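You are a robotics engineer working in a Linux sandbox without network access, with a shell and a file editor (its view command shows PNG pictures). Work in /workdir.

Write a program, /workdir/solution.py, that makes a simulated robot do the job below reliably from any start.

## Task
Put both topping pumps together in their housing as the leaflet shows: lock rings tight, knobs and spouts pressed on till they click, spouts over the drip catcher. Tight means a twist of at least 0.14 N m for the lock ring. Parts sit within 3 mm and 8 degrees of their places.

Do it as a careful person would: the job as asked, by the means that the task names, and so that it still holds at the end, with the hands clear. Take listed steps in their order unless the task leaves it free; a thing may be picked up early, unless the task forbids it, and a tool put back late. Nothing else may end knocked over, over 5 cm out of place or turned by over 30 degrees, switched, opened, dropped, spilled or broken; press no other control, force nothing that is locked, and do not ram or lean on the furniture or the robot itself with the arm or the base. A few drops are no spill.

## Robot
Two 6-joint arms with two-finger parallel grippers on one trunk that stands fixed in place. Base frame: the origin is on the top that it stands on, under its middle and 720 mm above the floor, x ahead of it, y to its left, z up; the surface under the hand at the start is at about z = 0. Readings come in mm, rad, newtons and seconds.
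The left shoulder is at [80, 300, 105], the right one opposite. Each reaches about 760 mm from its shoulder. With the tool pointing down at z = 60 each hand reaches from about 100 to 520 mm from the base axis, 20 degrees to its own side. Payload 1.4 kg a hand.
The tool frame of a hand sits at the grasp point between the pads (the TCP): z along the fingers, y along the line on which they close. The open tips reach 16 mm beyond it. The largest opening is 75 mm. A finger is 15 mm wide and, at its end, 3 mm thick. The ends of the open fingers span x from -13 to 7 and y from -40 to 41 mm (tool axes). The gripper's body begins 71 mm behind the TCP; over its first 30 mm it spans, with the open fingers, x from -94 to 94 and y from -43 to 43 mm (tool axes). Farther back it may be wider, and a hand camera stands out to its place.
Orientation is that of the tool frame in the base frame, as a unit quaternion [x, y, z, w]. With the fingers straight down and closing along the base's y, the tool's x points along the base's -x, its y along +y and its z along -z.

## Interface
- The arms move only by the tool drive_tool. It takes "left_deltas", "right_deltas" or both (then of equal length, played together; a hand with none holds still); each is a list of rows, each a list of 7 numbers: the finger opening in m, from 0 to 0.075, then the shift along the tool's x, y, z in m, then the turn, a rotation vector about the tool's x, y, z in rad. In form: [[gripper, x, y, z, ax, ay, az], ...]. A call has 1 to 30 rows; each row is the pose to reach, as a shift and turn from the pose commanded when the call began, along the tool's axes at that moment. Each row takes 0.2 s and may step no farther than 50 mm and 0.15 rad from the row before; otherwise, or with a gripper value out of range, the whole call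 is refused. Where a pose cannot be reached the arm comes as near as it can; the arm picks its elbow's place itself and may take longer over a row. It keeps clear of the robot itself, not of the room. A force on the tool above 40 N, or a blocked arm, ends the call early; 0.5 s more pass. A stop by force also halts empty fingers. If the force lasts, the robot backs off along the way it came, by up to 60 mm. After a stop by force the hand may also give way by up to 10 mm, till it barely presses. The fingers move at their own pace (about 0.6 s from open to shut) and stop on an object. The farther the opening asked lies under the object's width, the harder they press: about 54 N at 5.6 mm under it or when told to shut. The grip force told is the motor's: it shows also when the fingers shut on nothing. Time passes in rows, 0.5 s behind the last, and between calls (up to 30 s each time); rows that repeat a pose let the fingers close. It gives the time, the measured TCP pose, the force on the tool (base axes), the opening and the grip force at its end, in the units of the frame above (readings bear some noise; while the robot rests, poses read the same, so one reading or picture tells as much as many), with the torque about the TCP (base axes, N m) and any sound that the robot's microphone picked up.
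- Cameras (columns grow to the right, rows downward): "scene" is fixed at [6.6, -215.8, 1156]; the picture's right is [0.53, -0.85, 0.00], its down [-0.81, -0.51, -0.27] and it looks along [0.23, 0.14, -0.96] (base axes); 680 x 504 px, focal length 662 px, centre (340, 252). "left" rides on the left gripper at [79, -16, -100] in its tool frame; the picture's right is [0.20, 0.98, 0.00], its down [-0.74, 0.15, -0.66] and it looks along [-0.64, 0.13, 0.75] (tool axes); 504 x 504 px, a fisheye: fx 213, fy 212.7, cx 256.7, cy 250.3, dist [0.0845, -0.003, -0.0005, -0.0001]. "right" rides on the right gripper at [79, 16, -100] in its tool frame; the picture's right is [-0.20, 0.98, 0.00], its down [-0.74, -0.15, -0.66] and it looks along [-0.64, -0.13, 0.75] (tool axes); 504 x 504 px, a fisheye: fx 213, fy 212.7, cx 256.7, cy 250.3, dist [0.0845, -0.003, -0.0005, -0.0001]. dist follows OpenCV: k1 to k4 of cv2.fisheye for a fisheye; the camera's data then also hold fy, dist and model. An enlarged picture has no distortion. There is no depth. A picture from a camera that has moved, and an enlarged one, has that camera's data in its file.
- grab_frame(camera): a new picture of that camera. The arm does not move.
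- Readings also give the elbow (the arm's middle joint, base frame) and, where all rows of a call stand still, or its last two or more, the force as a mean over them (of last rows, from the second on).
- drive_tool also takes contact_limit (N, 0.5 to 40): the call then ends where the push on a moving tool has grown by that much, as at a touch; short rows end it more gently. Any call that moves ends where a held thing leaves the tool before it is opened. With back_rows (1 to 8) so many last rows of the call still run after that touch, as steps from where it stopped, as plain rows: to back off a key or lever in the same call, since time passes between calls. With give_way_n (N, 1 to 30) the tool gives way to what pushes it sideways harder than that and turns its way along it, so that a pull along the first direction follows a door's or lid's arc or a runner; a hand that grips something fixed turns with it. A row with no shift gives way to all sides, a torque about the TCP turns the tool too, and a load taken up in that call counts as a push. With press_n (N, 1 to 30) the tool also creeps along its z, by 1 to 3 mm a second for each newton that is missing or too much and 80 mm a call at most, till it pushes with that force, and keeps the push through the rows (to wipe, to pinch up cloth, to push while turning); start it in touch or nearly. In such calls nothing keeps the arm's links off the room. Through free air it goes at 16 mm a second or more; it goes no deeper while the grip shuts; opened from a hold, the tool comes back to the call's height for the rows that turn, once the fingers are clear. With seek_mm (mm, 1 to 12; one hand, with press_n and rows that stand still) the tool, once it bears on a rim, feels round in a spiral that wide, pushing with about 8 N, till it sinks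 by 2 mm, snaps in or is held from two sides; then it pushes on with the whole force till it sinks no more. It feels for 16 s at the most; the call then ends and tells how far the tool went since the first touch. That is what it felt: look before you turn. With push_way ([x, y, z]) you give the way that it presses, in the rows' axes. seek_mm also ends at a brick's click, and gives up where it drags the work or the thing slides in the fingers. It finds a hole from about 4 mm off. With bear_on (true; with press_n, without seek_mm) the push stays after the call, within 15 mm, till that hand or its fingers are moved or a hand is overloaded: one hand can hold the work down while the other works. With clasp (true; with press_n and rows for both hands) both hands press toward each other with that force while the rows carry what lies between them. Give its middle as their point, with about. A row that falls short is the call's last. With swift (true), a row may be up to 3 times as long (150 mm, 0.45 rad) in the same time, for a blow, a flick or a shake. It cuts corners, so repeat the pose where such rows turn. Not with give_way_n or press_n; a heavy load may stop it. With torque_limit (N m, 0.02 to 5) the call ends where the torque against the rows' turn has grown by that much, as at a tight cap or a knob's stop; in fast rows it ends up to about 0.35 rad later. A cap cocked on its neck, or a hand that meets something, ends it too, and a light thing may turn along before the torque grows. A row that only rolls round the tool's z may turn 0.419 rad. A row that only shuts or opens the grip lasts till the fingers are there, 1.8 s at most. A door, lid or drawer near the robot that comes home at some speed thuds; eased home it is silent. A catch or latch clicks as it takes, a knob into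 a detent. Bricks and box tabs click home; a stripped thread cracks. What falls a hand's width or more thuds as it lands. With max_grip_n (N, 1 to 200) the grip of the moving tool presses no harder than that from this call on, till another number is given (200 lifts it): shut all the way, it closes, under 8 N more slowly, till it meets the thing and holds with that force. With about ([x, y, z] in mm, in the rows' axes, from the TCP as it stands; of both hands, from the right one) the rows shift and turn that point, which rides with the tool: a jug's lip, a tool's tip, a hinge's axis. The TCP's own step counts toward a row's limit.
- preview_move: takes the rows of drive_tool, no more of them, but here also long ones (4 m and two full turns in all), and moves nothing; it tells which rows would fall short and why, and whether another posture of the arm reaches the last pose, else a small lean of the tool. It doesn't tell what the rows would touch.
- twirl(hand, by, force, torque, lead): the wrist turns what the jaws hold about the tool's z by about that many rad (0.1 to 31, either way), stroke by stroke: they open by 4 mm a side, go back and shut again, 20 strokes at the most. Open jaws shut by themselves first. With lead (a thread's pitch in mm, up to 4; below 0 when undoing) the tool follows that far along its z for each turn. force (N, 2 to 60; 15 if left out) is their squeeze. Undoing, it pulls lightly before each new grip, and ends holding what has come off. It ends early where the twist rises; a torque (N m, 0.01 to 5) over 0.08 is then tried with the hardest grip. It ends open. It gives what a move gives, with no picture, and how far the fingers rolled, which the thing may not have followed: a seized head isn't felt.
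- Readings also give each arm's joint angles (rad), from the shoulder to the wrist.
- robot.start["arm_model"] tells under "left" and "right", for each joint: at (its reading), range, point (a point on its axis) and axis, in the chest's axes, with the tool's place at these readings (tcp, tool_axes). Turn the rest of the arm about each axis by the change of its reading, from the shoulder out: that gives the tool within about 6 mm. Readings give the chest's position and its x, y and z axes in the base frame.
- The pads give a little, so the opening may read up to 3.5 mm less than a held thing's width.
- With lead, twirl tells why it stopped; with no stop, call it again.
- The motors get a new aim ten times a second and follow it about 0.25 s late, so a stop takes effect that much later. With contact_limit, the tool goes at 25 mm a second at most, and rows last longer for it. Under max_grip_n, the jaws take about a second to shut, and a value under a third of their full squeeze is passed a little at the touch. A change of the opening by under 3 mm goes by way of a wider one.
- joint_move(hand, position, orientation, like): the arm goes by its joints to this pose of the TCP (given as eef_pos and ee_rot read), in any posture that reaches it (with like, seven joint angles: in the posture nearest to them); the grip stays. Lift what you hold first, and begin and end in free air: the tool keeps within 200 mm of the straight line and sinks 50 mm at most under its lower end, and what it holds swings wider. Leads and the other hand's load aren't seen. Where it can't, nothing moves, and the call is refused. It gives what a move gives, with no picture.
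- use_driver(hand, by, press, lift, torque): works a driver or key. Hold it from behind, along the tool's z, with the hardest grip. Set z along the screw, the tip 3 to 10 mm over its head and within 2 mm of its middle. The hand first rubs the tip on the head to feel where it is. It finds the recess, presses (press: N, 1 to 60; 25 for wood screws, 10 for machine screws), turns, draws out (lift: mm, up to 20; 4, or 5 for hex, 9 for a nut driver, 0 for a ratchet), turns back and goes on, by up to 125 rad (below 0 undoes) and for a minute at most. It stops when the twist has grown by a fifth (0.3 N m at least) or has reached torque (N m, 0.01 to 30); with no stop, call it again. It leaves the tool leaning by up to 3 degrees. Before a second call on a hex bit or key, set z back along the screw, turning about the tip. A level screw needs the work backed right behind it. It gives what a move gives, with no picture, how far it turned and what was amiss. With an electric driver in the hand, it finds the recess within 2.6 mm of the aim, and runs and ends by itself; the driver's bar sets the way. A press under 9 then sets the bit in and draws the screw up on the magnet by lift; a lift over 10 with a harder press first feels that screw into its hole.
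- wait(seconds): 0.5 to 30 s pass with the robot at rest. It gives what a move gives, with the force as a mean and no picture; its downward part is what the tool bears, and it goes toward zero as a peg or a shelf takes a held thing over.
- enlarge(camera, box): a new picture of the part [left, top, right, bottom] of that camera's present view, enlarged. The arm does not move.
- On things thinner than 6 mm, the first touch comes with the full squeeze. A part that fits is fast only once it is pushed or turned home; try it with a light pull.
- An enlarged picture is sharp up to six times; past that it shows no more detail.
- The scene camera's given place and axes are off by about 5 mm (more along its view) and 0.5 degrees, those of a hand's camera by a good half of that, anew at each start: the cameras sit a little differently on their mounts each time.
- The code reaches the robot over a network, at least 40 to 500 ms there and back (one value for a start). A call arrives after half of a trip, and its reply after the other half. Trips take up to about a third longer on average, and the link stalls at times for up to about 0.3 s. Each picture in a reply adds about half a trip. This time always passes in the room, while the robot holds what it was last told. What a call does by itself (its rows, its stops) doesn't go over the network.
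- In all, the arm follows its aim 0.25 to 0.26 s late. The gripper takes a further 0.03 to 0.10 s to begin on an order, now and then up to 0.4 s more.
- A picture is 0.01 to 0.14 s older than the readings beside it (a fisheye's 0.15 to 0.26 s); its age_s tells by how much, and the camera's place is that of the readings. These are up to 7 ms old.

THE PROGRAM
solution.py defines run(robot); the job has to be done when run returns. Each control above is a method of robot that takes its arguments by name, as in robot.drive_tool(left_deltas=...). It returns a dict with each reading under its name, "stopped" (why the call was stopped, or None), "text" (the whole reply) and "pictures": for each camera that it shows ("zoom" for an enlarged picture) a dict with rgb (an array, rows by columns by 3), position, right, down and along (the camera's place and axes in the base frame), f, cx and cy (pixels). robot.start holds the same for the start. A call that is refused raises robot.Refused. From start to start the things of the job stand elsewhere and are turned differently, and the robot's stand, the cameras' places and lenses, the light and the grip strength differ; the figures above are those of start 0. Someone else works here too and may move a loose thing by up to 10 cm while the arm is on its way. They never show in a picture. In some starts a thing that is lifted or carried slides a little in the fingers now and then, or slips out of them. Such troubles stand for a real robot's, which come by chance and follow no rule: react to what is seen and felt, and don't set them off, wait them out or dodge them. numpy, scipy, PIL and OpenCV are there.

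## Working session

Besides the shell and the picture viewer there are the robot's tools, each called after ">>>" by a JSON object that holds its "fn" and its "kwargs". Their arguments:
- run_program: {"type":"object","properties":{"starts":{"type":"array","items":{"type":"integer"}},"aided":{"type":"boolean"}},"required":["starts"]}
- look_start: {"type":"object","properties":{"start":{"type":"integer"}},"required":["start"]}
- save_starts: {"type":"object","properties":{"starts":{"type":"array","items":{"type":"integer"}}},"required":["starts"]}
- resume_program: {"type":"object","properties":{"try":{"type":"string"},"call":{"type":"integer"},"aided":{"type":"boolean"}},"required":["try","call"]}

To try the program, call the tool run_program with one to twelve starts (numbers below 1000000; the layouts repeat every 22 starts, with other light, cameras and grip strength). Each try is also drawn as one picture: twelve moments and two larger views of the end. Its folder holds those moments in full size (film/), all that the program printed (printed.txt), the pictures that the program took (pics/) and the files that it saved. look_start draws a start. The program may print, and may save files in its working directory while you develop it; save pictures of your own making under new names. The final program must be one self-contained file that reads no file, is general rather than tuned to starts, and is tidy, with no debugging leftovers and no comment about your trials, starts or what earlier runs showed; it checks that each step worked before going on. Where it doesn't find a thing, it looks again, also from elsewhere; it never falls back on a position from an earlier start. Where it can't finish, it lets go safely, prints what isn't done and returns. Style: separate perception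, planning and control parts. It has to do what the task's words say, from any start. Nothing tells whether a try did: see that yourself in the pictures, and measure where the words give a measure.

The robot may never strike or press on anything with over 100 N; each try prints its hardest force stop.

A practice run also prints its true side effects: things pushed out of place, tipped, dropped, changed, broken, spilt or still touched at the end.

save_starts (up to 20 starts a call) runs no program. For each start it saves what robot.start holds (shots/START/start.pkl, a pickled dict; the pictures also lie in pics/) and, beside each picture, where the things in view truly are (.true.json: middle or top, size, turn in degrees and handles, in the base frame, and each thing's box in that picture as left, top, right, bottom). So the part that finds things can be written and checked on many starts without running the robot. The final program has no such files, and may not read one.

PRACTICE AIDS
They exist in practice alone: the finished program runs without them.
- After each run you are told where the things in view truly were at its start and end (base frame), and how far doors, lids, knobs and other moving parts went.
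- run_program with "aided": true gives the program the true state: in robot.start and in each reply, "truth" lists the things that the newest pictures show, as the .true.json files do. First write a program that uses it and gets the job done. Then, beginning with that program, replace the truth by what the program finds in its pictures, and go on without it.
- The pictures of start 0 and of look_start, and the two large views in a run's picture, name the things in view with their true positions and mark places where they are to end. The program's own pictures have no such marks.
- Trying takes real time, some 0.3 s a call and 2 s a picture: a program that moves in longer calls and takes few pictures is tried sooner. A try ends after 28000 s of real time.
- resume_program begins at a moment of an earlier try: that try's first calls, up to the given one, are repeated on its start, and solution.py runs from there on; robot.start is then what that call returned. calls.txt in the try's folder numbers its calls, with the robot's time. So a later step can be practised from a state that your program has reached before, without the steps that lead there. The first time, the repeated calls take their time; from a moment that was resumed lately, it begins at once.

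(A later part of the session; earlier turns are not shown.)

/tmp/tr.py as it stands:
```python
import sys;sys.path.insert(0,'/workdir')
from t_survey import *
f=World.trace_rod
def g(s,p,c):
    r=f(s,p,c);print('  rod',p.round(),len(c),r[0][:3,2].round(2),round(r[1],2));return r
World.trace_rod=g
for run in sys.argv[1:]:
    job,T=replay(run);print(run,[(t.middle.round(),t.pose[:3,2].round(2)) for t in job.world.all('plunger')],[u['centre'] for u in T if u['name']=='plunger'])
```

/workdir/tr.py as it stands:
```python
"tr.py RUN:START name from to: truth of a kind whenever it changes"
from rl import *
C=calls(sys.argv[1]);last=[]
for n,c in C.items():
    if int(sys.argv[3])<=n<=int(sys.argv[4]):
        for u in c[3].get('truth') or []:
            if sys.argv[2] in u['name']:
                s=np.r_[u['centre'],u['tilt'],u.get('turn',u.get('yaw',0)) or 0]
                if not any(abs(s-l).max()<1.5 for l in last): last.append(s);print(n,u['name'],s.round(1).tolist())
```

>>> {"fn": "run_program", "kwargs": {"starts": [331,333,335,338,341,344,345,346,347,350,336,342], "aided": true}}

```text
start 331: the simulator could not run this start; take another

start 333: the program ran to its end; ended at 1032 s after 586 calls; force stops 0; side effects: none; picture: runs/037_start333/film.png
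truly, at the start (base frame, mm): pump housing middle [253.0, -175.0, 41.0], turned -90.0 degrees; drip catcher middle [185.0, -627.0, 10.0], turned -44.0 degrees; pump jar middle [316.0, 143.0, 58.0], turned 94.0 degrees; pump body middle [363.0, 22.0, 65.0], turned -90.0 degrees; valve ball middle [311.0, 241.0, 8.0], turned 100.0 degrees; return spring middle [115.0, -58.0, 35.0], turned 83.0 degrees; plunger middle [396.0, -157.0, 42.0], turned -41.0 degrees; pump jar middle [363.0, -472.0, 58.0], turned -90.0 degrees; pump body middle [363.0, -372.0, 65.0], turned -90.0 degrees; valve ball middle [375.0, -558.0, 8.0], turned 83.0 degrees; return spring middle [403.0, -619.0, 35.0], turned 121.0 degrees; plunger middle [250.0, -365.0, 50.0], turned -146.0 degrees; lock ring middle [403.0, -62.0, 13.0], turned -19.0 degrees; spout middle [161.0, 179.0, 11.0], turned -53.0 degrees; lock ring middle [-13.0, -153.0, 9.0], turned 86.0 degrees; pump knob middle [58.0, -461.0, 13.0], turned -163.0 degrees
truly, at the end (base frame, mm): pump housing middle [253.0, -175.0, 41.0], turned -90.0 degrees; drip catcher middle [186.0, -176.0, 19.0], turned 90.0 degrees; pump jar middle [286.0, -123.0, 62.0], turned 90.0 degrees; pump body middle [286.0, -123.0, 83.0], turned -90.0 degrees; plunger middle [303.0, -227.0, 146.0], turned -118.0 degrees; pump jar middle [286.0, -227.0, 62.0], turned -91.0 degrees; pump body middle [286.0, -227.0, 83.0], turned -92.0 degrees; plunger middle [302.0, -122.0, 146.0], turned -72.0 degrees; lock ring middle [302.0, -123.0, 137.0], turned 34.0 degrees; pump knob middle [302.0, -122.0, 191.0], turned -49.0 degrees; spout middle [217.0, -123.0, 145.0], turned -90.0 degrees; lock ring middle [302.0, -227.0, 137.0], turned 69.0 degrees;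 pump knob middle [303.0, -227.0, 191.0], turned -29.0 degrees; spout middle [217.0, -224.0, 145.0], turned -93.0 degrees; teal drying board middle [288.0, -420.0, 23.0], turned -90.0 degrees
done 17 fitted 17 missing []

start 335: the program ran to its end; ended at 1136 s after 701 calls; force stops 0; side effects: none; picture: runs/037_start335/film.png
truly, at the start (base frame, mm): pump housing middle [305.0, -206.0, 41.0], turned 89.0 degrees; drip catcher middle [391.0, -673.0, 10.0], turned 177.0 degrees; pump jar middle [420.0, 149.0, 56.0], turned 32.0 degrees; pump body middle [458.0, -193.0, 57.0], turned -1.0 degrees; valve ball middle [136.0, 121.0, 8.0], turned -91.0 degrees; return spring middle [182.0, 171.0, 35.0], turned -113.0 degrees; plunger middle [127.0, 54.0, 42.0], turned 35.0 degrees; pump jar middle [413.0, -522.0, 58.0], turned -90.0 degrees; pump body middle [413.0, -422.0, 65.0], turned -90.0 degrees; valve ball middle [143.0, -297.0, 8.0], turned -34.0 degrees; return spring middle [393.0, -332.0, 35.0], turned -179.0 degrees; plunger middle [287.0, -524.0, 50.0], turned -85.0 degrees; lock ring middle [279.0, 1.0, 17.0], turned 142.0 degrees; pump knob middle [374.0, -4.0, 21.0], turned 73.0 degrees; spout middle [278.0, 176.0, 8.0], turned 134.0 degrees; lock ring middle [324.0, -350.0, 15.0], turned 7.0 degrees
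truly, at the end (base frame, mm): pump housing middle [305.0, -206.0, 41.0], turned 89.0 degrees; drip catcher middle [372.0, -208.0, 19.0], turned -91.0 degrees; pump jar middle [273.0, -153.0, 62.0], turned -91.0 degrees; pump body middle [274.0, -152.0, 83.0], turned 90.0 degrees; plunger middle [255.0, -256.0, 146.0], turned -42.0 degrees; pump jar middle [271.0, -257.0, 62.0], turned -92.0 degrees; pump body middle [271.0, -257.0, 83.0], turned 87.0 degrees; plunger middle [258.0, -152.0, 146.0], turned 5.0 degrees; lock ring middle [255.0, -256.0, 137.0], turned 154.0 degrees; pump knob middle [255.0, -256.0, 191.0], turned 86.0 degrees; spout middle [340.0, -260.0, 145.0], turned 88.0 degrees; lock ring middle [258.0, -152.0, 137.0], turned -96.0 degrees; pump knob middle [258.0, -152.0, 191.0], turned -138.0 degrees; spout middle [342.0, -153.0, 145.0], turned 90.0 degrees; teal drying board middle [338.0, -470.0, 23.0], turned -90.0 degrees
body: the body wasn't seen where it had been
catcher: the fingers didn't get round the catcher
done 17 fitted 17 missing []

start 338: the program ran to its end; ended at 943 s after 663 calls; force stops 0; side effects: none; picture: runs/037_start338/film.png
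truly, at the start (base frame, mm): pump housing middle [319.0, -223.0, 41.0], turned -10.0 degrees; drip catcher middle [322.0, -735.0, 10.0], turned 30.0 degrees; pump jar middle [497.0, 101.0, 56.0], turned 7.0 degrees; pump body middle [381.0, -22.0, 65.0], turned 11.0 degrees; return spring middle [264.0, 184.0, 35.0], turned 158.0 degrees; plunger middle [514.0, -73.0, 36.0], turned -82.0 degrees; pump jar middle [496.0, -542.0, 56.0], turned 71.0 degrees; pump body middle [413.0, -422.0, 65.0], turned -90.0 degrees; valve ball middle [6.0, -463.0, 8.0], turned 107.0 degrees; return spring middle [105.0, -88.0, 35.0], turned 153.0 degrees; plunger middle [69.0, -638.0, 42.0], turned 26.0 degrees; lock ring middle [330.0, 182.0, 9.0], turned -159.0 degrees; pump knob middle [298.0, -42.0, 21.0], turned 171.0 degrees; spout middle [255.0, 91.0, 16.0], turned 169.0 degrees; lock ring middle [180.0, -486.0, 14.0], turned 67.0 degrees; pump knob middle [202.0, -627.0, 13.0], turned 85.0 degrees
truly, at the end (base frame, mm): pump housing middle [319.0, -223.0, 41.0], turned -10.0 degrees; drip catcher middle [307.0, -290.0, 19.0], turned 170.0 degrees; pump jar middle [274.0, -182.0, 62.0], turned -10.0 degrees; pump body middle [377.0, -200.0, 83.0], turned -10.0 degrees; plunger middle [278.0, -167.0, 146.0], turned -146.0 degrees; pump jar middle [377.0, -200.0, 62.0], turned 170.0 degrees; pump body middle [275.0, -183.0, 83.0], turned -10.0 degrees; plunger middle [380.0, -183.0, 146.0], turned 139.0 degrees; lock ring middle [277.0, -167.0, 137.0], turned 162.0 degrees; pump knob middle [278.0, -167.0, 191.0], turned -138.0 degrees; spout middle [263.0, -251.0, 145.0], turned -9.0 degrees; lock ring middle [379.0, -184.0, 137.0], turned -106.0 degrees; pump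 knob middle [380.0, -183.0, 191.0], turned 91.0 degrees; spout middle [364.0, -267.0, 145.0], turned -12.0 degrees; teal drying board middle [338.0, -470.0, 23.0], turned -90.0 degrees
plunger: the plunger slid in the fingers
spout: stopped in row 13 (right hand): the held thing left the tool; the commanded pose is now the measured one
done 17 fitted 17 missing []

start 341: the program ran to its end; ended at 1094 s after 735 calls; force stops 0; side effects: none; picture: runs/037_start341/film.png
truly, at the start (base frame, mm): pump housing middle [303.0, -125.0, 41.0], turned -90.0 degrees; drip catcher middle [317.0, -628.0, 10.0], turned -130.0 degrees; pump jar middle [372.0, 223.0, 58.0], turned 20.0 degrees; pump body middle [517.0, 261.0, 57.0], turned -157.0 degrees; return spring middle [453.0, -122.0, 35.0], turned 106.0 degrees; plunger middle [287.0, 68.0, 50.0], turned -100.0 degrees; pump jar middle [387.0, -460.0, 58.0], turned -29.0 degrees; pump body middle [542.0, -435.0, 57.0], turned -159.0 degrees; return spring middle [384.0, -286.0, 43.0], turned -76.0 degrees; plunger middle [126.0, -290.0, 9.0], turned -84.0 degrees; lock ring middle [450.0, -43.0, 9.0], turned 21.0 degrees; pump knob middle [103.0, 83.0, 13.0], turned 84.0 degrees; spout middle [381.0, 73.0, 16.0], turned 173.0 degrees; lock ring middle [448.0, -195.0, 9.0], turned 179.0 degrees; pump knob middle [139.0, -90.0, 13.0], turned -74.0 degrees; spout middle [137.0, -392.0, 8.0], turned 72.0 degrees
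truly, at the end (base frame, mm): pump housing middle [303.0, -125.0, 41.0], turned -90.0 degrees; drip catcher middle [235.0, -125.0, 19.0], turned -90.0 degrees; pump jar middle [335.0, -73.0, 62.0], turned 89.0 degrees; pump body middle [335.0, -73.0, 83.0], turned -91.0 degrees; plunger middle [352.0, -178.0, 146.0], turned -116.0 degrees; pump jar middle [336.0, -177.0, 62.0], turned -91.0 degrees; pump body middle [336.0, -177.0, 83.0], turned -91.0 degrees; plunger middle [352.0, -73.0, 146.0], turned -154.0 degrees; lock ring middle [351.0, -73.0, 137.0], turned 80.0 degrees; pump knob middle [352.0, -73.0, 191.0], turned -8.0 degrees; spout middle [267.0, -72.0, 145.0], turned -91.0 degrees; lock ring middle [352.0, -178.0, 137.0], turned 179.0 degrees; pump knob middle [352.0, -178.0, 191.0], turned -163.0 degrees; spout middle [267.0, -176.0, 145.0], turned -92.0 degrees
ring: the fingers didn't get round the ring
ring: the fingers didn't get round the ring
ring: the fingers missed it
ring: the fingers missed it
ring: the fingers missed it
catcher: the catcher doesn't lie as planned
done 17 fitted 17 missing []

start 344: the program ran to its end; ended at 960 s after 667 calls; force stops 0; side effects: none; picture: runs/037_start344/film.png
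truly, at the start (base frame, mm): pump housing middle [298.0, 70.0, 41.0], turned 171.0 degrees; drip catcher middle [172.0, -400.0, 10.0], turned -179.0 degrees; pump jar middle [233.0, 494.0, 50.0], turned 64.0 degrees; pump body middle [413.0, 272.0, 65.0], turned -90.0 degrees; valve ball middle [149.0, 210.0, 8.0], turned 42.0 degrees; return spring middle [447.0, 46.0, 35.0], turned -122.0 degrees; plunger middle [295.0, 304.0, 50.0], turned 5.0 degrees; pump jar middle [531.0, -242.0, 50.0], turned 151.0 degrees; pump body middle [413.0, -122.0, 65.0], turned -90.0 degrees; valve ball middle [450.0, 148.0, 8.0], turned 81.0 degrees; return spring middle [145.0, 71.0, 35.0], turned 24.0 degrees; plunger middle [455.0, -3.0, 42.0], turned -147.0 degrees; lock ring middle [489.0, 376.0, 14.0], turned 69.0 degrees; pump knob middle [126.0, 424.0, 13.0], turned -135.0 degrees; spout middle [246.0, 336.0, 16.0], turned 165.0 degrees; lock ring middle [296.0, -102.0, 17.0], turned 90.0 degrees
truly, at the end (base frame, mm): pump housing middle [298.0, 70.0, 41.0], turned 171.0 degrees; drip catcher middle [309.0, 136.0, 19.0], turned -9.0 degrees; pump jar middle [242.0, 45.0, 62.0], turned -10.0 degrees; pump body middle [241.0, 45.0, 83.0], turned 170.0 degrees; plunger middle [238.0, 30.0, 146.0], turned -36.0 degrees; pump jar middle [344.0, 29.0, 62.0], turned 170.0 degrees; pump body middle [344.0, 29.0, 83.0], turned 169.0 degrees; plunger middle [342.0, 14.0, 146.0], turned -145.0 degrees; lock ring middle [239.0, 30.0, 137.0], turned 17.0 degrees; pump knob middle [342.0, 14.0, 191.0], turned -177.0 degrees; spout middle [357.0, 97.0, 145.0], turned 170.0 degrees; lock ring middle [341.0, 14.0, 137.0], turned 84.0 degrees; pump knob middle [238.0, 30.0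, 191.0], turned 138.0 degrees; spout middle [254.0, 113.0, 145.0], turned 170.0 degrees
ring: the ring doesn't lie as planned
spout: the spout slid in the fingers
catcher: the place is out of reach
done 17 fitted 17 missing []

start 345: the program ran to its end; ended at 1164 s after 745 calls; force stops 0; side effects: none; picture: runs/037_start345/film.png
truly, at the start (base frame, mm): pump housing middle [382.0, 55.0, 41.0], turned -89.0 degrees; drip catcher middle [281.0, -330.0, 10.0], turned -6.0 degrees; pump jar middle [372.0, 464.0, 56.0], turned 25.0 degrees; pump body middle [254.0, 281.0, 65.0], turned -87.0 degrees; valve ball middle [238.0, 219.0, 16.0], turned 141.0 degrees; return spring middle [270.0, 433.0, 43.0], turned -35.0 degrees; plunger middle [229.0, 110.0, 42.0], turned 175.0 degrees; pump jar middle [451.0, -229.0, 58.0], turned -156.0 degrees; pump body middle [413.0, -122.0, 65.0], turned -90.0 degrees; valve ball middle [120.0, 227.0, 8.0], turned -122.0 degrees; return spring middle [65.0, -132.0, 35.0], turned 68.0 degrees; plunger middle [124.0, -40.0, 42.0], turned -132.0 degrees; lock ring middle [577.0, 410.0, 9.0], turned 105.0 degrees; pump knob middle [452.0, 192.0, 13.0], turned -172.0 degrees; spout middle [165.0, 467.0, 9.0], turned 115.0 degrees; lock ring middle [273.0, -204.0, 17.0], turned -79.0 degrees
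truly, at the end (base frame, mm): pump housing middle [382.0, 55.0, 41.0], turned -89.0 degrees; drip catcher middle [315.0, 53.0, 19.0], turned -89.0 degrees; pump jar middle [414.0, 108.0, 62.0], turned -89.0 degrees; pump body middle [413.0, 108.0, 83.0], turned -89.0 degrees; plunger middle [432.0, 3.0, 146.0], turned -155.0 degrees; pump jar middle [416.0, 3.0, 62.0], turned -90.0 degrees; pump body middle [416.0, 3.0, 83.0], turned -91.0 degrees; plunger middle [430.0, 108.0, 146.0], turned -74.0 degrees; lock ring middle [429.0, 108.0, 137.0], turned 75.0 degrees; pump knob middle [430.0, 108.0, 191.0], turned -111.0 degrees; spout middle [347.0, 4.0, 145.0], turned -90.0 degrees; lock ring middle [432.0, 3.0, 137.0], turned 9.0 degrees; pump knob middle [432.0, 3.0, 191.0], turned 22.0 degrees; spout middle [345.0, 107.0, 145.0], turned -89.0 degrees
catcher: the catcher doesn't sit in its place
done 17 fitted 17 missing []

start 346: the program ran to its end; ended at 1008 s after 685 calls; force stops 0; side effects: none; picture: runs/037_start346/film.png
truly, at the start (base frame, mm): pump housing middle [303.0, -225.0, 41.0], turned -90.0 degrees; drip catcher middle [400.0, -673.0, 10.0], turned 156.0 degrees; pump jar middle [497.0, 124.0, 56.0], turned 144.0 degrees; pump body middle [513.0, -2.0, 36.0], turned 180.0 degrees; valve ball middle [445.0, -261.0, 8.0], turned 95.0 degrees; return spring middle [145.0, 59.0, 35.0], turned 100.0 degrees; plunger middle [198.0, 175.0, 42.0], turned -22.0 degrees; pump jar middle [517.0, -508.0, 54.0], turned 25.0 degrees; pump body middle [393.0, -410.0, 65.0], turned 34.0 degrees; valve ball middle [333.0, -558.0, 16.0], turned -180.0 degrees; return spring middle [52.0, -488.0, 35.0], turned 132.0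 degrees; plunger middle [242.0, -629.0, 42.0], turned -138.0 degrees; lock ring middle [314.0, 191.0, 9.0], turned -150.0 degrees; pump knob middle [109.0, -4.0, 13.0], turned -10.0 degrees; spout middle [330.0, 78.0, 16.0], turned 104.0 degrees; lock ring middle [124.0, -529.0, 9.0], turned 166.0 degrees
truly, at the end (base frame, mm): pump housing middle [303.0, -225.0, 41.0], turned -90.0 degrees; drip catcher middle [236.0, -224.0, 19.0], turned 90.0 degrees; pump jar middle [336.0, -173.0, 62.0], turned 91.0 degrees; pump body middle [336.0, -173.0, 83.0], turned -89.0 degrees; plunger middle [352.0, -173.0, 146.0], turned -68.0 degrees; pump jar middle [336.0, -277.0, 62.0], turned 91.0 degrees; pump body middle [337.0, -277.0, 83.0], turned -89.0 degrees; plunger middle [353.0, -276.0, 146.0], turned -48.0 degrees; lock ring middle [352.0, -173.0, 137.0], turned -177.0 degrees; pump knob middle [352.0, -173.0, 191.0], turned -71.0 degrees; spout middle [267.0, -175.0, 145.0], turned -88.0 degrees; lock ring middle [353.0, -276.0, 137.0], turned -163.0 degrees; pump knob middle [353.0, -276.0, 191.0], turned 6.0 degrees; spout middle [268.0, -279.0, 145.0], turned -87.0 degrees; teal drying board middle [338.0, -470.0, 23.0], turned -90.0 degrees
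done 17 fitted 17 missing []

start 347: the program ran to its end; ended at 1234 s after 912 calls; force stops 0; side effects: none; picture: runs/037_start347/film.png
truly, at the start (base frame, mm): pump housing middle [389.0, -39.0, 41.0], turned 87.0 degrees; drip catcher middle [359.0, -503.0, 10.0], turned 91.0 degrees; pump jar middle [471.0, 353.0, 56.0], turned -24.0 degrees; pump body middle [427.0, 173.0, 65.0], turned -91.0 degrees; valve ball middle [314.0, 288.0, 16.0], turned -179.0 degrees; return spring middle [-12.0, 242.0, 35.0], turned -148.0 degrees; plunger middle [343.0, 383.0, 42.0], turned 75.0 degrees; pump jar middle [412.0, -323.0, 58.0], turned -92.0 degrees; pump body middle [413.0, -222.0, 65.0], turned -90.0 degrees; valve ball middle [487.0, -388.0, 8.0], turned 132.0 degrees; return spring middle [61.0, -171.0, 35.0], turned -167.0 degrees; plunger middle [89.0, -83.0, 42.0], turned 169.0 degrees; lock ring middle [236.0, 0.0, 9.0], turned 44.0 degrees; pump knob middle [373.0, 318.0, 21.0], turned 160.0 degrees; spout middle [217.0, 357.0, 13.0], turned -151.0 degrees; lock ring middle [296.0, -202.0, 17.0], turned 90.0 degrees
truly, at the end (base frame, mm): pump housing middle [389.0, -39.0, 41.0], turned 87.0 degrees; drip catcher middle [458.0, -41.0, 19.0], turned 87.0 degrees; pump jar middle [357.0, 15.0, 62.0], turned -93.0 degrees; pump body middle [357.0, 16.0, 83.0], turned 87.0 degrees; plunger middle [342.0, 17.0, 146.0], turned 137.0 degrees; pump jar middle [353.0, -89.0, 62.0], turned -94.0 degrees; pump body middle [353.0, -89.0, 83.0], turned 86.0 degrees; plunger middle [338.0, -88.0, 146.0], turned 135.0 degrees; lock ring middle [341.0, 16.0, 137.0], turned 42.0 degrees; pump knob middle [338.0, -88.0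, 191.0], turned -155.0 degrees; spout middle [426.0, 12.0, 145.0], turned 87.0 degrees; lock ring middle [337.0, -88.0, 137.0], turned 56.0 degrees; pump knob middle [342.0, 17.0, 191.0], turned -51.0 degrees; spout middle [422.0, -94.0, 145.0], turned 86.0 degrees
plunger: the plunger slid in the fingers
brown knob: the brown knob slid in the fingers
brown knob: the brown knob slid in the fingers
brown knob: the brown knob slid in the fingers
done 17 fitted 17 missing []

start 350: the program ran to its end; ended at 941 s after 644 calls; force stops 0; side effects: none; picture: runs/037_start350/film.png
truly, at the start (base frame, mm): pump housing middle [303.0, 25.0, 41.0], turned -90.0 degrees; drip catcher middle [247.0, -415.0, 10.0], turned 20.0 degrees; pump jar middle [435.0, 413.0, 55.0], turned -57.0 degrees; pump body middle [413.0, 222.0, 65.0], turned -90.0 degrees; return spring middle [209.0, 421.0, 35.0], turned 92.0 degrees; plunger middle [362.0, 315.0, 50.0], turned -1.0 degrees; pump jar middle [495.0, -339.0, 56.0], turned -117.0 degrees; pump body middle [424.0, -131.0, 65.0], turned 104.0 degrees; valve ball middle [569.0, -244.0, 8.0], turned 73.0 degrees; return spring middle [467.0, 13.0, 35.0], turned 123.0 degrees; plunger middle [23.0, -144.0, 42.0], turned 29.0 degrees; lock ring middle [311.0, 489.0, 9.0], turned 19.0 degrees; pump knob middle [253.0, 289.0, 21.0], turned 21.0 degrees; spout middle [298.0, 161.0, 14.0], turned -98.0 degrees; lock ring middle [195.0, -119.0, 14.0], turned -158.0 degrees; pump knob middle [323.0, -175.0, 21.0], turned -25.0 degrees
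truly, at the end (base frame, mm): pump housing middle [303.0, 25.0, 41.0], turned -90.0 degrees; drip catcher middle [236.0, 26.0, 19.0], turned -90.0 degrees; pump jar middle [336.0, 77.0, 62.0], turned -91.0 degrees; pump body middle [336.0, 77.0, 83.0], turned -90.0 degrees; plunger middle [352.0, 77.0, 146.0], turned -3.0 degrees; pump jar middle [336.0, -27.0, 62.0], turned -91.0 degrees; pump body middle [336.0, -27.0, 83.0], turned -92.0 degrees; plunger middle [353.0, -27.0, 146.0], turned -154.0 degrees; lock ring middle [352.0, 77.0, 137.0], turned 23.0 degrees; pump knob middle [352.0, 77.0, 191.0], turned 35.0 degrees; spout middle [267.0, 77.0, 145.0], turned -89.0 degrees; lock ring middle [352.0, -27.0, 137.0], turned 94.0 degrees; pump knob middle [353.0, -27.0, 191.0], turned 4.0 degrees; spout middle [267.0, -25.0, 145.0], turned -91.0 degrees
done 17 fitted 17 missing []

start 336: the program ran to its end; ended at 1095 s after 660 calls; force stops 0; side effects: none; picture: runs/037_start336/film.png
truly, at the start (base frame, mm): pump housing middle [303.0, -225.0, 41.0], turned -90.0 degrees; drip catcher middle [222.0, -738.0, 10.0], turned 30.0 degrees; pump jar middle [413.0, 72.0, 58.0], turned -90.0 degrees; pump body middle [413.0, -28.0, 65.0], turned -90.0 degrees; valve ball middle [304.0, -13.0, 16.0], turned 41.0 degrees; return spring middle [145.0, -102.0, 35.0], turned 8.0 degrees; plunger middle [93.0, -27.0, 42.0], turned 109.0 degrees; pump jar middle [474.0, -551.0, 58.0], turned 59.0 degrees; pump body middle [413.0, -422.0, 65.0], turned -90.0 degrees; valve ball middle [341.0, -557.0, 16.0], turned 106.0 degrees; return spring middle [350.0, -617.0, 35.0], turned 159.0 degrees; plunger middle [145.0, -381.0,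 42.0], turned -177.0 degrees; lock ring middle [347.0, 189.0, 9.0], turned 47.0 degrees; pump knob middle [454.0, -178.0, 13.0], turned 31.0 degrees; spout middle [221.0, 59.0, 14.0], turned 55.0 degrees; lock ring middle [259.0, -459.0, 17.0], turned 128.0 degrees
truly, at the end (base frame, mm): pump housing middle [303.0, -225.0, 41.0], turned -90.0 degrees; drip catcher middle [236.0, -225.0, 19.0], turned -90.0 degrees; pump jar middle [336.0, -173.0, 62.0], turned -91.0 degrees; pump body middle [336.0, -173.0, 83.0], turned -92.0 degrees; plunger middle [353.0, -278.0, 146.0], turned 33.0 degrees; pump jar middle [336.0, -278.0, 62.0], turned 90.0 degrees; pump body middle [337.0, -278.0, 83.0], turned -91.0 degrees; plunger middle [352.0, -173.0, 146.0], turned -60.0 degrees; lock ring middle [352.0, -173.0, 137.0], turned 14.0 degrees; pump knob middle [352.0, -173.0, 191.0], turned -28.0 degrees; spout middle [267.0, -171.0, 145.0], turned -92.0 degrees; lock ring middle [353.0, -278.0, 137.0], turned 140.0 degrees; pump knob middle [353.0, -278.0, 191.0], turned -89.0 degrees; spout middle [268.0, -276.0, 145.0], turned -93.0 degrees; teal drying board middle [338.0, -470.0, 23.0], turned -90.0 degrees
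done 17 fitted 17 missing []

start 342: the program ran to its end; ended at 1194 s after 810 calls; force stops 0; side effects: none; picture: runs/037_start342/film.png
truly, at the start (base frame, mm): pump housing middle [179.0, -133.0, 41.0], turned -88.0 degrees; drip catcher middle [269.0, -582.0, 10.0], turned 168.0 degrees; pump jar middle [361.0, 239.0, 57.0], turned -1.0 degrees; pump body middle [383.0, 76.0, 65.0], turned 145.0 degrees; valve ball middle [556.0, 227.0, 8.0], turned -48.0 degrees; return spring middle [163.0, 150.0, 11.0], turned 90.0 degrees; plunger middle [142.0, 215.0, 9.0], turned 85.0 degrees; pump jar middle [523.0, -484.0, 54.0], turned -172.0 degrees; pump body middle [394.0, -328.0, 65.0], turned 83.0 degrees; valve ball middle [408.0, -142.0, 8.0], turned 86.0 degrees; return spring middle [322.0, -149.0, 35.0], turned -175.0 degrees; plunger middle [441.0, -478.0, 50.0], turned -105.0 degrees; lock ring middle [120.0, 112.0, 9.0], turned -120.0 degrees; pump knob middle [324.0, -40.0, 13.0], turned -145.0 degrees; spout middle [431.0, 247.0, 13.0], turned 118.0 degrees; lock ring middle [382.0, -435.0, 17.0], turned -65.0 degrees
truly, at the end (base frame, mm): pump housing middle [198.0, -131.0, 41.0], turned -90.0 degrees; drip catcher middle [131.0, -131.0, 19.0], turned 90.0 degrees; pump jar middle [231.0, -80.0, 62.0], turned 90.0 degrees; pump body middle [231.0, -80.0, 83.0], turned -90.0 degrees; plunger middle [247.0, -184.0, 146.0], turned -117.0 degrees; pump jar middle [231.0, -184.0, 62.0], turned -91.0 degrees; pump body middle [231.0, -183.0, 83.0], turned -91.0 degrees; plunger middle [247.0, -80.0, 146.0], turned -47.0 degrees; lock ring middle [247.0, -184.0, 137.0], turned -107.0 degrees; pump knob middle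 [247.0, -80.0, 191.0], turned 79.0 degrees; spout middle [162.0, -182.0, 145.0], turned -91.0 degrees; lock ring middle [247.0, -80.0, 137.0], turned 69.0 degrees; pump knob middle [247.0, -184.0, 191.0], turned -52.0 degrees; spout middle [162.0, -81.0, 145.0], turned -90.0 degrees
catcher: the arm fell short
done 17 fitted 17 missing []
```

```bash
cd /workdir; for d in runs/037_*; do [ -f $d/log.txt ] && echo $d snaps $(grep -c "snap" $d/log.txt) thuds $(grep -c "thud" $d/log.txt) other $(grep -o "heard[^|]*" $d/log.txt | sort | uniq -c | tr '\n' ';' | cut -c1-200) $(tail -1 $d/log.txt | cut -c1-60); done; ls runs/037_start333 | grep -v "^ck" ; df -h . | tail -1
```

```text
runs/037_start333 snaps 4 thuds 3 other 4 heard: snap; 3 heard: thud; 586 1032.0 END cpu 87.91319355 17
runs/037_start335 snaps 4 thuds 2 other 4 heard: snap; 2 heard: thud; 701 1135.5 END cpu 114.197737123 17
runs/037_start336 snaps 4 thuds 2 other 3 heard: snap; 1 heard: snap ; 2 heard: thud; 660 1094.8 END cpu 109.812610866 17
runs/037_start338 snaps 4 thuds 3 other 4 heard: snap; 2 heard: thud; 1 heard: thud ; 663 942.8 END cpu 106.20217573 17
runs/037_start341 snaps 4 thuds 2 other 4 heard: snap; 2 heard: thud; 735 1093.7 END cpu 128.920526247 17
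runs/037_start342 snaps 4 thuds 2 other 4 heard: snap; 2 heard: thud; 810 1194.3 END cpu 132.202796863 17
runs/037_start344 snaps 4 thuds 2 other 4 heard: snap; 2 heard: thud; 667 960.4 END cpu 112.939042607 17
runs/037_start345 snaps 4 thuds 2 other 4 heard: snap; 2 heard: thud; 745 1163.7 END cpu 115.572701618 17
runs/037_start346 snaps 4 thuds 3 other 4 heard: snap; 3 heard: thud; 685 1008.1 END cpu 108.013260022 17
runs/037_start347 snaps 4 thuds 2 other 3 heard: snap; 1 heard: snap ; 2 heard: thud; 912 1233.9 END cpu 155.151919281 17
runs/037_start350 snaps 4 thuds 2 other 4 heard: snap; 2 heard: thud; 644 941.2 END cpu 102.903018562 17
calls.pkl
calls.txt
film
film.png
log.txt
pics
printed.txt
solution.py
views.pkl
/dev/vda        252G   38G   44G  47% /
```

View /workdir/runs/037_start341/film.png

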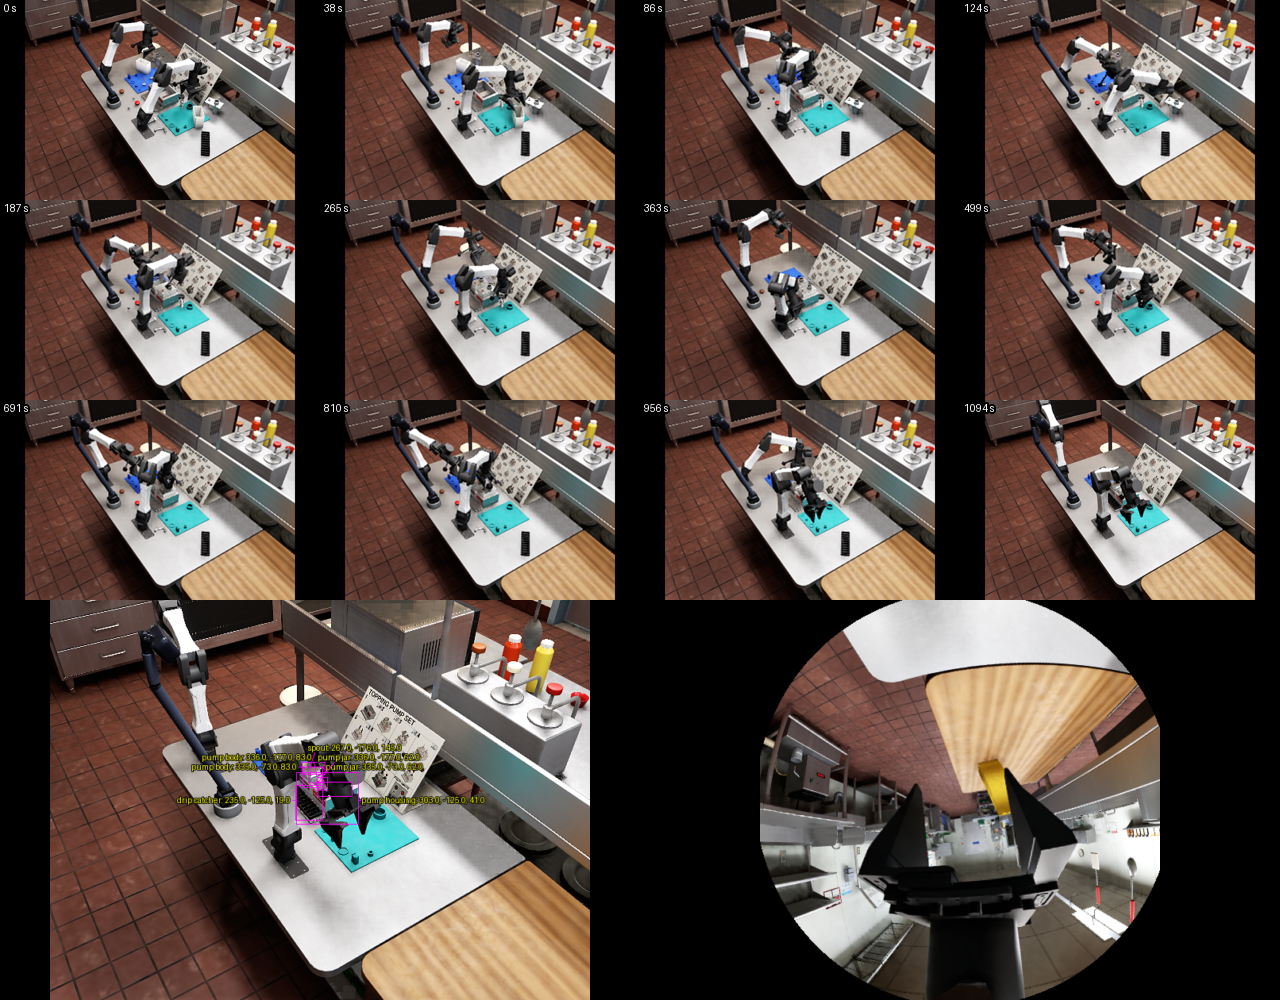

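```bash
cd /workdir && grep -n "SETBACK" runs/037_start341/log.txt | cut -c1-120; n=$(grep -n "fingers missed it" runs/037_start341/log.txt | head -1 | cut -d: -f1); sed -n "$((n-24)),$((n+75))p" runs/037_start341/log.txt | grep -v "\. [rl] [0-9]*  \[" | cut -c1-210
```

```text
535: 364  461.1    SETBACK the fingers didn't get round the ring
554: 372  475.8    SETBACK the fingers didn't get round the ring
751: 512  760.5   SETBACK the fingers missed it
775: 526  785.1   SETBACK the fingers missed it
799: 540  809.5   SETBACK the fingers missed it
1057: 696 1036.5    SETBACK the catcher doesn't lie as planned
 493  716.7   . r 1 {'max_grip_n': 200} [ 350.  -171.1  144.8] F [-0.9 -0.5  0. ] T [0.06, -0.08, 0.01] w 45.3  
 494  726.1   . r 30 {'torque_limit': 0.2} [ 352.6 -173.   142.8] F [0.1 0.  0.6] T [0.06, 0.01, 0.06] w 45.3  
 495  728.7   . r 10 {'torque_limit': 0.2} [ 352.  -175.   142.5] F [-0.4 -0.4  1. ] T [0.13, -0.2, 0.06] w 45.3  
 497  730.7  stroke right .. 0.2
 499  738.8   . r 1 {'max_grip_n': 200} [ 350.1 -170.7  145.6] F [0.7 0.3 0.6] T [-0.06, 0.04, 0.04] w 45.9  
 500  742.4   . r 30 {'torque_limit': 0.2} [ 353.5 -170.6  144.6] F [-0.5  0.5 -0.1] T [-0.08, -0.11, -0.01] w 46.1 stopped in row 16 (right hand): the torque grew by the amount asked; the commanded pose is now
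 502  744.4  stroke right .. 0.2
 504  749.0   . r 1 {'max_grip_n': 200} [ 349.7 -172.1  144.7] F [-0.4 -0.2 -0.1] T [0.04, 0.04, 0.0] w 44.6  
 505  750.4   . r 9 {'torque_limit': 0.2} [ 350.5 -171.7  144.6] F [1.9 1.9 1.5] T [-0.11, -0.08, 0.1] w 45.3 stopped in row 5 (right hand): the torque grew by the amount asked; the commanded pose is now the me
 507  752.4  stroke right .. 0.2
 509  755.3   . r 1 {'max_grip_n': 200} [ 349.9 -170.8  144.8] F [-0.2  0.2  0.3] T [0.06, -0.08, 0.02] w 44.7  
 510  758.3   . r 9 {'torque_limit': 0.2} [ 352.  -141.   145.5] F [-0.2 -0.5 -0.6] T [0.04, 0.03, 0.02] w 0.0 stopped in row 9 (right hand): the held thing left the tool; the commanded pose is now the measured
 512  760.5   SETBACK the fingers missed it
 512  760.5 recover
 512  760.5  back_off right True
 513  762.4 tighten ring 1
 513  762.4  post_watcher right .. [ 347.  -174.7  139.4]
 513  762.4   travel left [-1.1 -0.4  2.2  0.4 -0.2 -1.7]
 513  762.4  travel right [ 0.4  0.2  1.3  1.5 -0.   0. ]
 514  766.1  look right
 515  766.1  seen ['r44']  
 516  768.3  stroke right .. 0.2
 518  773.6   . r 1 {'max_grip_n': 200} [ 351.2 -172.1  145.3] F [1.  0.5 1. ] T [-0.09, 0.07, -0.02] w 44.5  
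 519  774.8   . r 9 {'torque_limit': 0.2} [ 350.8 -170.7  145.5] F [-0.1  0.3  0.7] T [0.03, -0.01, 0.08] w 44.5 stopped in row 4 (right hand): the torque grew by the amount asked; the commanded pose is now the
 521  776.9  stroke right .. 0.2
 523  779.7   . r 1 {'max_grip_n': 200} [ 351.  -171.8  144.8] F [1.8 0.8 1.1] T [-0.05, 0.15, 0.01] w 44.8  
 524  782.9   . r 9 {'torque_limit': 0.2} [ 352.  -141.2  145.6] F [-0.5  0.8  0.4] T [0.05, 0.0, -0.03] w 0.0 stopped in row 9 (right hand): the held thing left the tool; the commanded pose is now the measured
 526  785.1   SETBACK the fingers missed it
 526  785.1 recover
 526  785.1  back_off right True
 527  787.0 tighten ring 1
 527  787.0  post_watcher right .. [ 347.2 -175.8  139.4]
 527  787.0   travel left [-1.1 -0.4  2.2  0.4 -0.2 -1.7]
 527  787.0  travel right [ 0.4  0.2  1.3  1.5 -0.   0. ]
 528  790.8  look right
 529  790.8  seen ['r40']  
 530  793.0  stroke right .. 0.2
 532  798.3   . r 1 {'max_grip_n': 200} [ 351.2 -172.7  144.8] F [0.9 0.9 0.4] T [-0.11, 0.02, -0.04] w 44.5  
 533  799.5   . r 9 {'torque_limit': 0.2} [ 352.  -171.1  144.8] F [0.6 0.5 0.8] T [0.02, -0.02, 0.07] w 44.5 stopped in row 4 (right hand): the torque grew by the amount asked; the commanded pose is now the me
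 535  801.6  stroke right .. 0.2
 537  804.3   . r 1 {'max_grip_n': 200} [ 350.1 -172.6  144.4] F [-1.3 -0.4 -0.1] T [-0.04, -0.13, 0.01] w 44.3  
 538  807.3   . r 9 {'torque_limit': 0.2} [ 353.  -141.1  144.8] F [-0.4  0.8  0.4] T [0.04, -0.01, 0.01] w 0.0 stopped in row 9 (right hand): the held thing left the tool; the commanded pose is now the measure
 540  809.5   SETBACK the fingers missed it
 540  809.5 recover
 540  809.5  back_off right True
 541  811.4 tighten ring 1
 541  811.4  post_watcher right .. [ 347.1 -175.6  139.5]
 541  811.4   travel left [-1.1 -0.4  2.2  0.4 -0.2 -1.7]
 541  811.4  travel right [ 0.4  0.2  1.3  1.5 -0.   0. ]
 542  815.4  look right
 543  815.4  seen ['r41']  
 544  817.4  stroke right .. 0.2
 546  822.8   . r 1 {'max_grip_n': 200} [ 350.8 -171.1  145.1] F [0.8 0.7 0.6] T [-0.06, 0.03, 0.0] w 44.7  
 547  824.0   . r 9 {'torque_limit': 0.2} [ 350.8 -171.8  144.9] F [-0.1  1.1  0.8] T [-0.16, -0.08, 0.03] w 44.5 stopped in row 4 (right hand): the torque grew by the amount asked; the commanded pose is now th
 549  826.0  stroke right .. 0.2
 551  828.8   . r 1 {'max_grip_n': 200} [ 350.3 -171.5  145.2] F [-0.   0.4  0.3] T [-0.1, 0.12, 0.01] w 44.7  
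 552  831.1   . r 9 {'torque_limit': 0.2} [ 347.4 -161.8  145. ] F [-0.7  0.8  1.6] T [-0.01, -0.12, 0.04] w 41.9 stopped in row 7 (right hand): the torque grew by the amount asked; the commanded pose is now th
 555  836.5  back_off right
 556  838.3 make_move
```

```bash
cd /workdir && grep "SETBACK\|plan <" runs/037_start347/log.txt | grep -A1 -B1 "knob" | cut -c1-170; echo; grep -B12 -A3 "SETBACK" runs/037_start345/log.txt | cut -c1-200; echo;  grep -B4 -A4 "SETBACK" runs/037_start342/log.txt | cut -c1-250
```

```text
 481  595.6  plan <ring left from [226.   3.   9.] to [334.  20. 134.] w46.0 g[ 5.   0.  17.7] gz[-0.5  0.  -0.9] tilt 30/30> 0.2s
 609  862.4  plan <brown knob left from [361. 325.  20.] to [328. -84. 179.] w36.0 g[ 2.   0.  21.5] gz[-0.5  0.  -0.9] tilt 29/30> 0.2s
 650  901.5      SETBACK the brown knob slid in the fingers
 653  901.5  plan <brown knob left from [329. -84. 211.] to [145. 103.   0.] w34.4 g[ 3.6 -0.4 19.4] gz[-0.3  0.  -0.9] tilt 22/19> 1.0s
 665  920.3     SETBACK the brown knob slid in the fingers
 665  920.3  plan <brown knob left from [145. 102.  58.] to [329. -84. 179.] w34.4 g[ 3.6  0.3 19.3] gz[-0.5  0.  -0.9] tilt 26/28> 0.3s
 700  950.5      SETBACK the brown knob slid in the fingers
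 703  950.5  plan <brown knob left from [330. -85. 210.] to [209.   9.   0.] w34.4 g[ 3.8  0.8 19.9] gz[-0.3  0.  -0.9] tilt 22/19> 1.0s
 716  965.5  plan <brown knob right from [205.   7.  12.] to [329. -84. 179.] w36.0 g[-1.4  0.  21.8] gz[ 0.3  0.  -0.9] tilt 20/20> 0.3s
 741  994.8  plan <red knob right from [ 215. -556.   14.] to [332.  21. 178.] w36.0 g[-2.   0.  21.5] gz[ 0.5  0.  -0.9] tilt 31/30> 0.2s
 766 1025.1  plan <spout right from [ 201. -351.   17.] to [ 283. -355.   10.] w17.0 g[ 2.2  2.2 31. ] gz[-0.2 -0.2 -0.9] tilt 4/20> 3.8s

 702 1096.7    . r 2  [316.8  80.6  37.3] F [-0.2 -1.9  1.4] T [-0.11, 0.14, 0.02] w 38.1  
 703 1097.8    . r 1  [317.1  80.9  37.3] F [-0.2  0.3  1.1] T [-0.05, -0.01, -0.01] w 50.3  
 703 1097.8   back_off right
 704 1099.8    . r 6  [296.   77.7  78.9] F [ 0.2 -0.9  0.3] T [0.0, 0.0, 0.03] w 50.3  
 704 1099.8   look right [319.7  50.3  82. ]
 707 1099.8   seen ['s29', 'l24', 'r24'] catcher [-0.  -8.2 -4.6] 0/2 
 707 1099.8   check_seat catcher 0 _
 707 1099.8    inspect [318.1  62.6  11.8]
 707 1099.8     travel right [1.2 0.2 1.5 1.3 0.6 1.5]
 708 1108.0      . r 29  [226.8   1.3 151.2] F [0.2 2.7 2. ] T [0.0, 0.04, 0.02] w 50.3  
 708 1108.0     look right [318.1  62.6  11.8]
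 712 1108.0     seen ['s30', 'l21', 'r11', 'r43'] catcher [-0.7 -1.9 -2.3] 1/2 
 712 1108.0    SETBACK the catcher doesn't sit in its place
 712 1108.0 recover
 712 1108.0 make_move
 712 1108.0  plan <catcher right from [318.  62.  21.] to [320.  50.   9.] w39.0 g[18.  -2.2 22.3] gz[-0.  -0.3 -0.9] tilt 20/20> 0.2s

 772 1138.2    . r 1  [ 186.7 -218.8  372.5] F [ 0.1  0.7 -3.1] T [-0.03, -0.09, -0.08] w 38.2  
 773 1141.2    . r 12  [ 231.4 -237.8  371.9] F [ 0.2  1.2 -2.4] T [-0.01, -0.02, 0.01] w 38.2  
 773 1141.2    look right [ 180.6 -225.5  368.1]
 776 1141.2    seen ['s23', 'l0', 'r37'] *catcher [ 0.8 -0.1  2. ] 63/63 ev 1.1
 776 1141.2    SETBACK the arm fell short
 776 1141.2 recover
 776 1141.2 make_move
 776 1141.2  plan <catcher right from [ 218. -231.  352.] to [ 133. -132.    9.] w38.2 g[18.4 -3.  22. ] gz[-0.  -0.2 -1. ] tilt 56/10> 0.1s
 776 1141.2  post_watcher right _ [ 132.8 -131.9   82. ]
```

```bash
cd /workdir && awk '$1>=670' runs/037_start345/log.txt | grep -v "align\|look r" | cut -c1-170 | head -70; python3 tr.py 037:345 "drip catcher" 670 745 | cut -c1-140 | tail -22
```

```text
 670 1039.8    . r 4  [379.3  -9.  144.4] F [-0.2  0.3 -0.8] T [-0.03, -0.03, -0.06] w 15.5  
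 671 1040.9    . r 1  [379.4  -9.4 141.9] F [-0.7 -0.1  0.3] T [0.03, 0.0, 0.01] w 35.4  
 671 1040.9   back_off right
 672 1042.9    . r 6  [378.5 -61.4 151. ] F [-0.1  0.3 -0.3] T [0.0, 0.0, -0.02] w 35.4  
 675 1042.9   seen ['s36', 'l26', 'r27']  
 675 1042.9   check_seat spout 1 _
 675 1042.9   check_seat body 1 _
 675 1042.9 point_spout spout -1
 675 1042.9  inspect [350.  102.7 145.1]
 675 1042.9   travel left [-0.9  0.   1.4  1.2 -0.7 -1.5]
 676 1046.7    . l 7  [352.3  74.4 277.3] F [0.4 0.1 0.4] T [0.02, 0.01, 0.01] w 43.8  
 676 1046.7   look left [350.  102.7 145.1]
 680 1046.7   seen ['s35', 'r17', 'l30', 'l40']  
 680 1046.7 point_spout spout 1
 680 1046.7  inspect [352.4  -0.4 144.6]
 680 1046.7   travel left [-0.6 -0.5  2.   1.1  0.1 -1.1]
 681 1050.9    . l 7  [245.2 115.4 210.2] F [0.5 0.5 0.1] T [0.01, -0.03, 0.03] w 43.8  
 681 1050.9   look left [352.4  -0.4 144.6]
 685 1050.9   seen ['s34', 'r23', 'l25', 'l48']  
 685 1050.9 make_move
 685 1050.9  plan <catcher right from [ 283. -335.    9.] to [320.  50.   9.] w39.0 g[18.  -2.2 22.3] gz[-0.  -0.3 -0.9] tilt 20/20> 0.3s
 685 1050.9  post_watcher right _ [319.7  50.3  82. ]
 685 1050.9   travel left [ 0.6  0.   2.   1.3  0.9 -1.4]
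 686 1057.2    . l 16  [346.  295.  167.3] F [-0.4 -0.1  0.2] T [0.03, 0.0, 0.0] w 43.8  
 686 1057.2  take <catcher right from [ 283. -335.    9.] to [320.  50.   9.] w39.0 g[18.  -2.2 22.3] gz[-0.  -0.3 -0.9] tilt 20/20>
 686 1057.2   approach <catcher right from [ 283. -335.    9.] to [320.  50.   9.] w39.0 g[18.  -2.2 22.3] gz[-0.  -0.3 -0.9] tilt 20/20>
 686 1057.2    travel right [-0.6 -0.   2.2  1.2 -0.3  1. ]
 687 1063.2     . r 26  [ 266.5 -347.1   71.4] F [ 0.3 -0.4  0.6] T [0.0, -0.01, -0.01] w 50.6  
 688 1063.2    seen ['r9']  
 689 1065.6    . r 6  [ 266.4 -328.2   24.5] F [ 0.4 -1.2  5.4] T [-0.13, 0.1, 0.0] w 50.6  
 690 1065.6    seen ['r8']  
 691 1067.5    . r 3  [ 266.6 -326.6   23.7] F [-0.6 -1.6  6.3] T [-0.17, 0.01, -0.01] w 50.6  
 692 1067.5    seen ['r8']  
 693 1069.6   . r 1 {'max_grip_n': 50} [ 266.7 -325.6   23.7] F [-0.7 -0.8  5.8] T [-0.2, 0.08, 0.04] w 38.1  
 694 1071.5   . r 6  [ 265.8 -322.9   61.9] F [-0.5 -1.  -1.5] T [0.02, -0.01, 0.02] w 38.1  
 694 1071.5  put_in catcher <catcher right from [ 283. -335.    9.] to [320.  50.   9.] w39.0 g[18.  -2.2 22.3] gz[-0.  -0.3 -0.9] tilt 20/20> 0
 694 1071.5   travel right [ 1.2  0.5  1.6  0.9  0.3 -2. ]
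 695 1078.6    . r 30  [ 352.2 -179.5  169.2] F [ 0.3 -0.8 -2.8] T [0.03, -0.03, 0.02] w 38.1  
 696 1084.9    . r 28  [319.7  71.   50.5] F [-0.4 -1.1 -1.4] T [0.0, -0.07, -0.01] w 38.1  
 696 1084.9   slip_in catcher <catcher right from [ 283. -335.    9.] to [320.  50.   9.] w39.0 g[18.  -2.2 22.3] gz[-0.  -0.3 -0.9] tilt 20/20>
 699 1084.9     seen ['s37', 'l20', 'r19'] *catcher [-0.4  0.9 -0.1] 0/1 ev 5.3
 700 1089.6    . r 12  [320.2  67.9  45.1] F [-0.3  1.  -0.9] T [0.02, 0.04, -0.01] w 38.1  
 701 1095.6    . r 26  [318.3  79.8  37.5] F [-0.3  1.7  0.9] T [0.08, 0.02, -0.1] w 38.1  
 701 1095.6   let_go catcher
 702 1096.7    . r 2  [316.8  80.6  37.3] F [-0.2 -1.9  1.4] T [-0.11, 0.14, 0.02] w 38.1  
 703 1097.8    . r 1  [317.1  80.9  37.3] F [-0.2  0.3  1.1] T [-0.05, -0.01, -0.01] w 50.3  
 703 1097.8   back_off right
 704 1099.8    . r 6  [296.   77.7  78.9] F [ 0.2 -0.9  0.3] T [0.0, 0.0, 0.03] w 50.3  
 707 1099.8   seen ['s29', 'l24', 'r24'] catcher [-0.  -8.2 -4.6] 0/2 
 707 1099.8   check_seat catcher 0 _
 707 1099.8    inspect [318.1  62.6  11.8]
 707 1099.8     travel right [1.2 0.2 1.5 1.3 0.6 1.5]
 708 1108.0      . r 29  [226.8   1.3 151.2] F [0.2 2.7 2. ] T [0.0, 0.04, 0.02] w 50.3  
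 712 1108.0     seen ['s30', 'l21', 'r11', 'r43'] catcher [-0.7 -1.9 -2.3] 1/2 
 712 1108.0    SETBACK the catcher doesn't sit in its place
 712 1108.0 recover
 712 1108.0 make_move
 712 1108.0  plan <catcher right from [318.  62.  21.] to [320.  50.   9.] w39.0 g[18.  -2.2 22.3] gz[-0.  -0.3 -0.9] tilt 20/20> 0.2s
 712 1108.0  post_watcher right _ [319.7  50.1  82. ]
 712 1108.0   travel left [ 0.6  0.   2.1  1.3  0.9 -1.4]
 712 1108.0  take <catcher right from [318.  62.  21.] to [320.  50.   9.] w39.0 g[18.  -2.2 22.3] gz[-0.  -0.3 -0.9] tilt 20/20>
 712 1108.0   approach <catcher right from [318.  62.  21.] to [320.  50.   9.] w39.0 g[18.  -2.2 22.3] gz[-0.  -0.3 -0.9] tilt 20/20>
 712 1108.0    travel right [ 1.2  0.5  1.5  1.   0.3 -2. ]
 713 1117.0     . r 29  [299.4  77.8  89.4] F [-0.8 -0.4 -0.6] T [0.02, -0.01, -0.01] w 50.3  
 714 1117.0    seen ['r37']  
 715 1119.5    . r 6  [316.4  85.   37.8] F [-1.6 -2.6  1.1] T [-0.02, 0.02, -0.05] w 50.3  
 716 1119.5    seen ['r18']  
 717 1121.3    . r 3  [317.   84.7  37.2] F [-0.1  1.2  2.8] T [-0.1, 0.07, 0.0] w 50.3  
 718 1121.3    seen ['r21']  
 719 1123.0   . r 1 {'max_grip_n': 50} [318.   83.8  37.3] F [-0.2  0.9  2. ] T [-0.2, 0.06, -0.04] w 38.2  
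670 drip catcher [281.0, -330.0, 10.0, 0.0, -6.0]
693 drip catcher [283.0, -330.0, 10.0, 0.0, -6.0]
694 drip catcher [283.0, -328.0, 47.0, 1.0, -6.0]
695 drip catcher [340.0, -168.0, 154.0, 40.0, 167.0]
696 drip catcher [317.0, 54.0, 35.0, 1.0, -89.0]
700 drip catcher [320.0, 50.0, 31.0, 8.0, -90.0]
701 drip catcher [315.0, 64.0, 22.0, 2.0, -89.0]
703 drip catcher [314.0, 66.0, 22.0, 2.0, -90.0]
720 drip catcher [315.0, 64.0, 27.0, 1.0, -90.0]
721 drip catcher [316.0, 56.0, 32.0, 1.0, -90.0]
725 drip catcher [321.0, 46.0, 32.0, 7.0, -90.0]
726 drip catcher [315.0, 54.0, 19.0, 1.0, -89.0]
```

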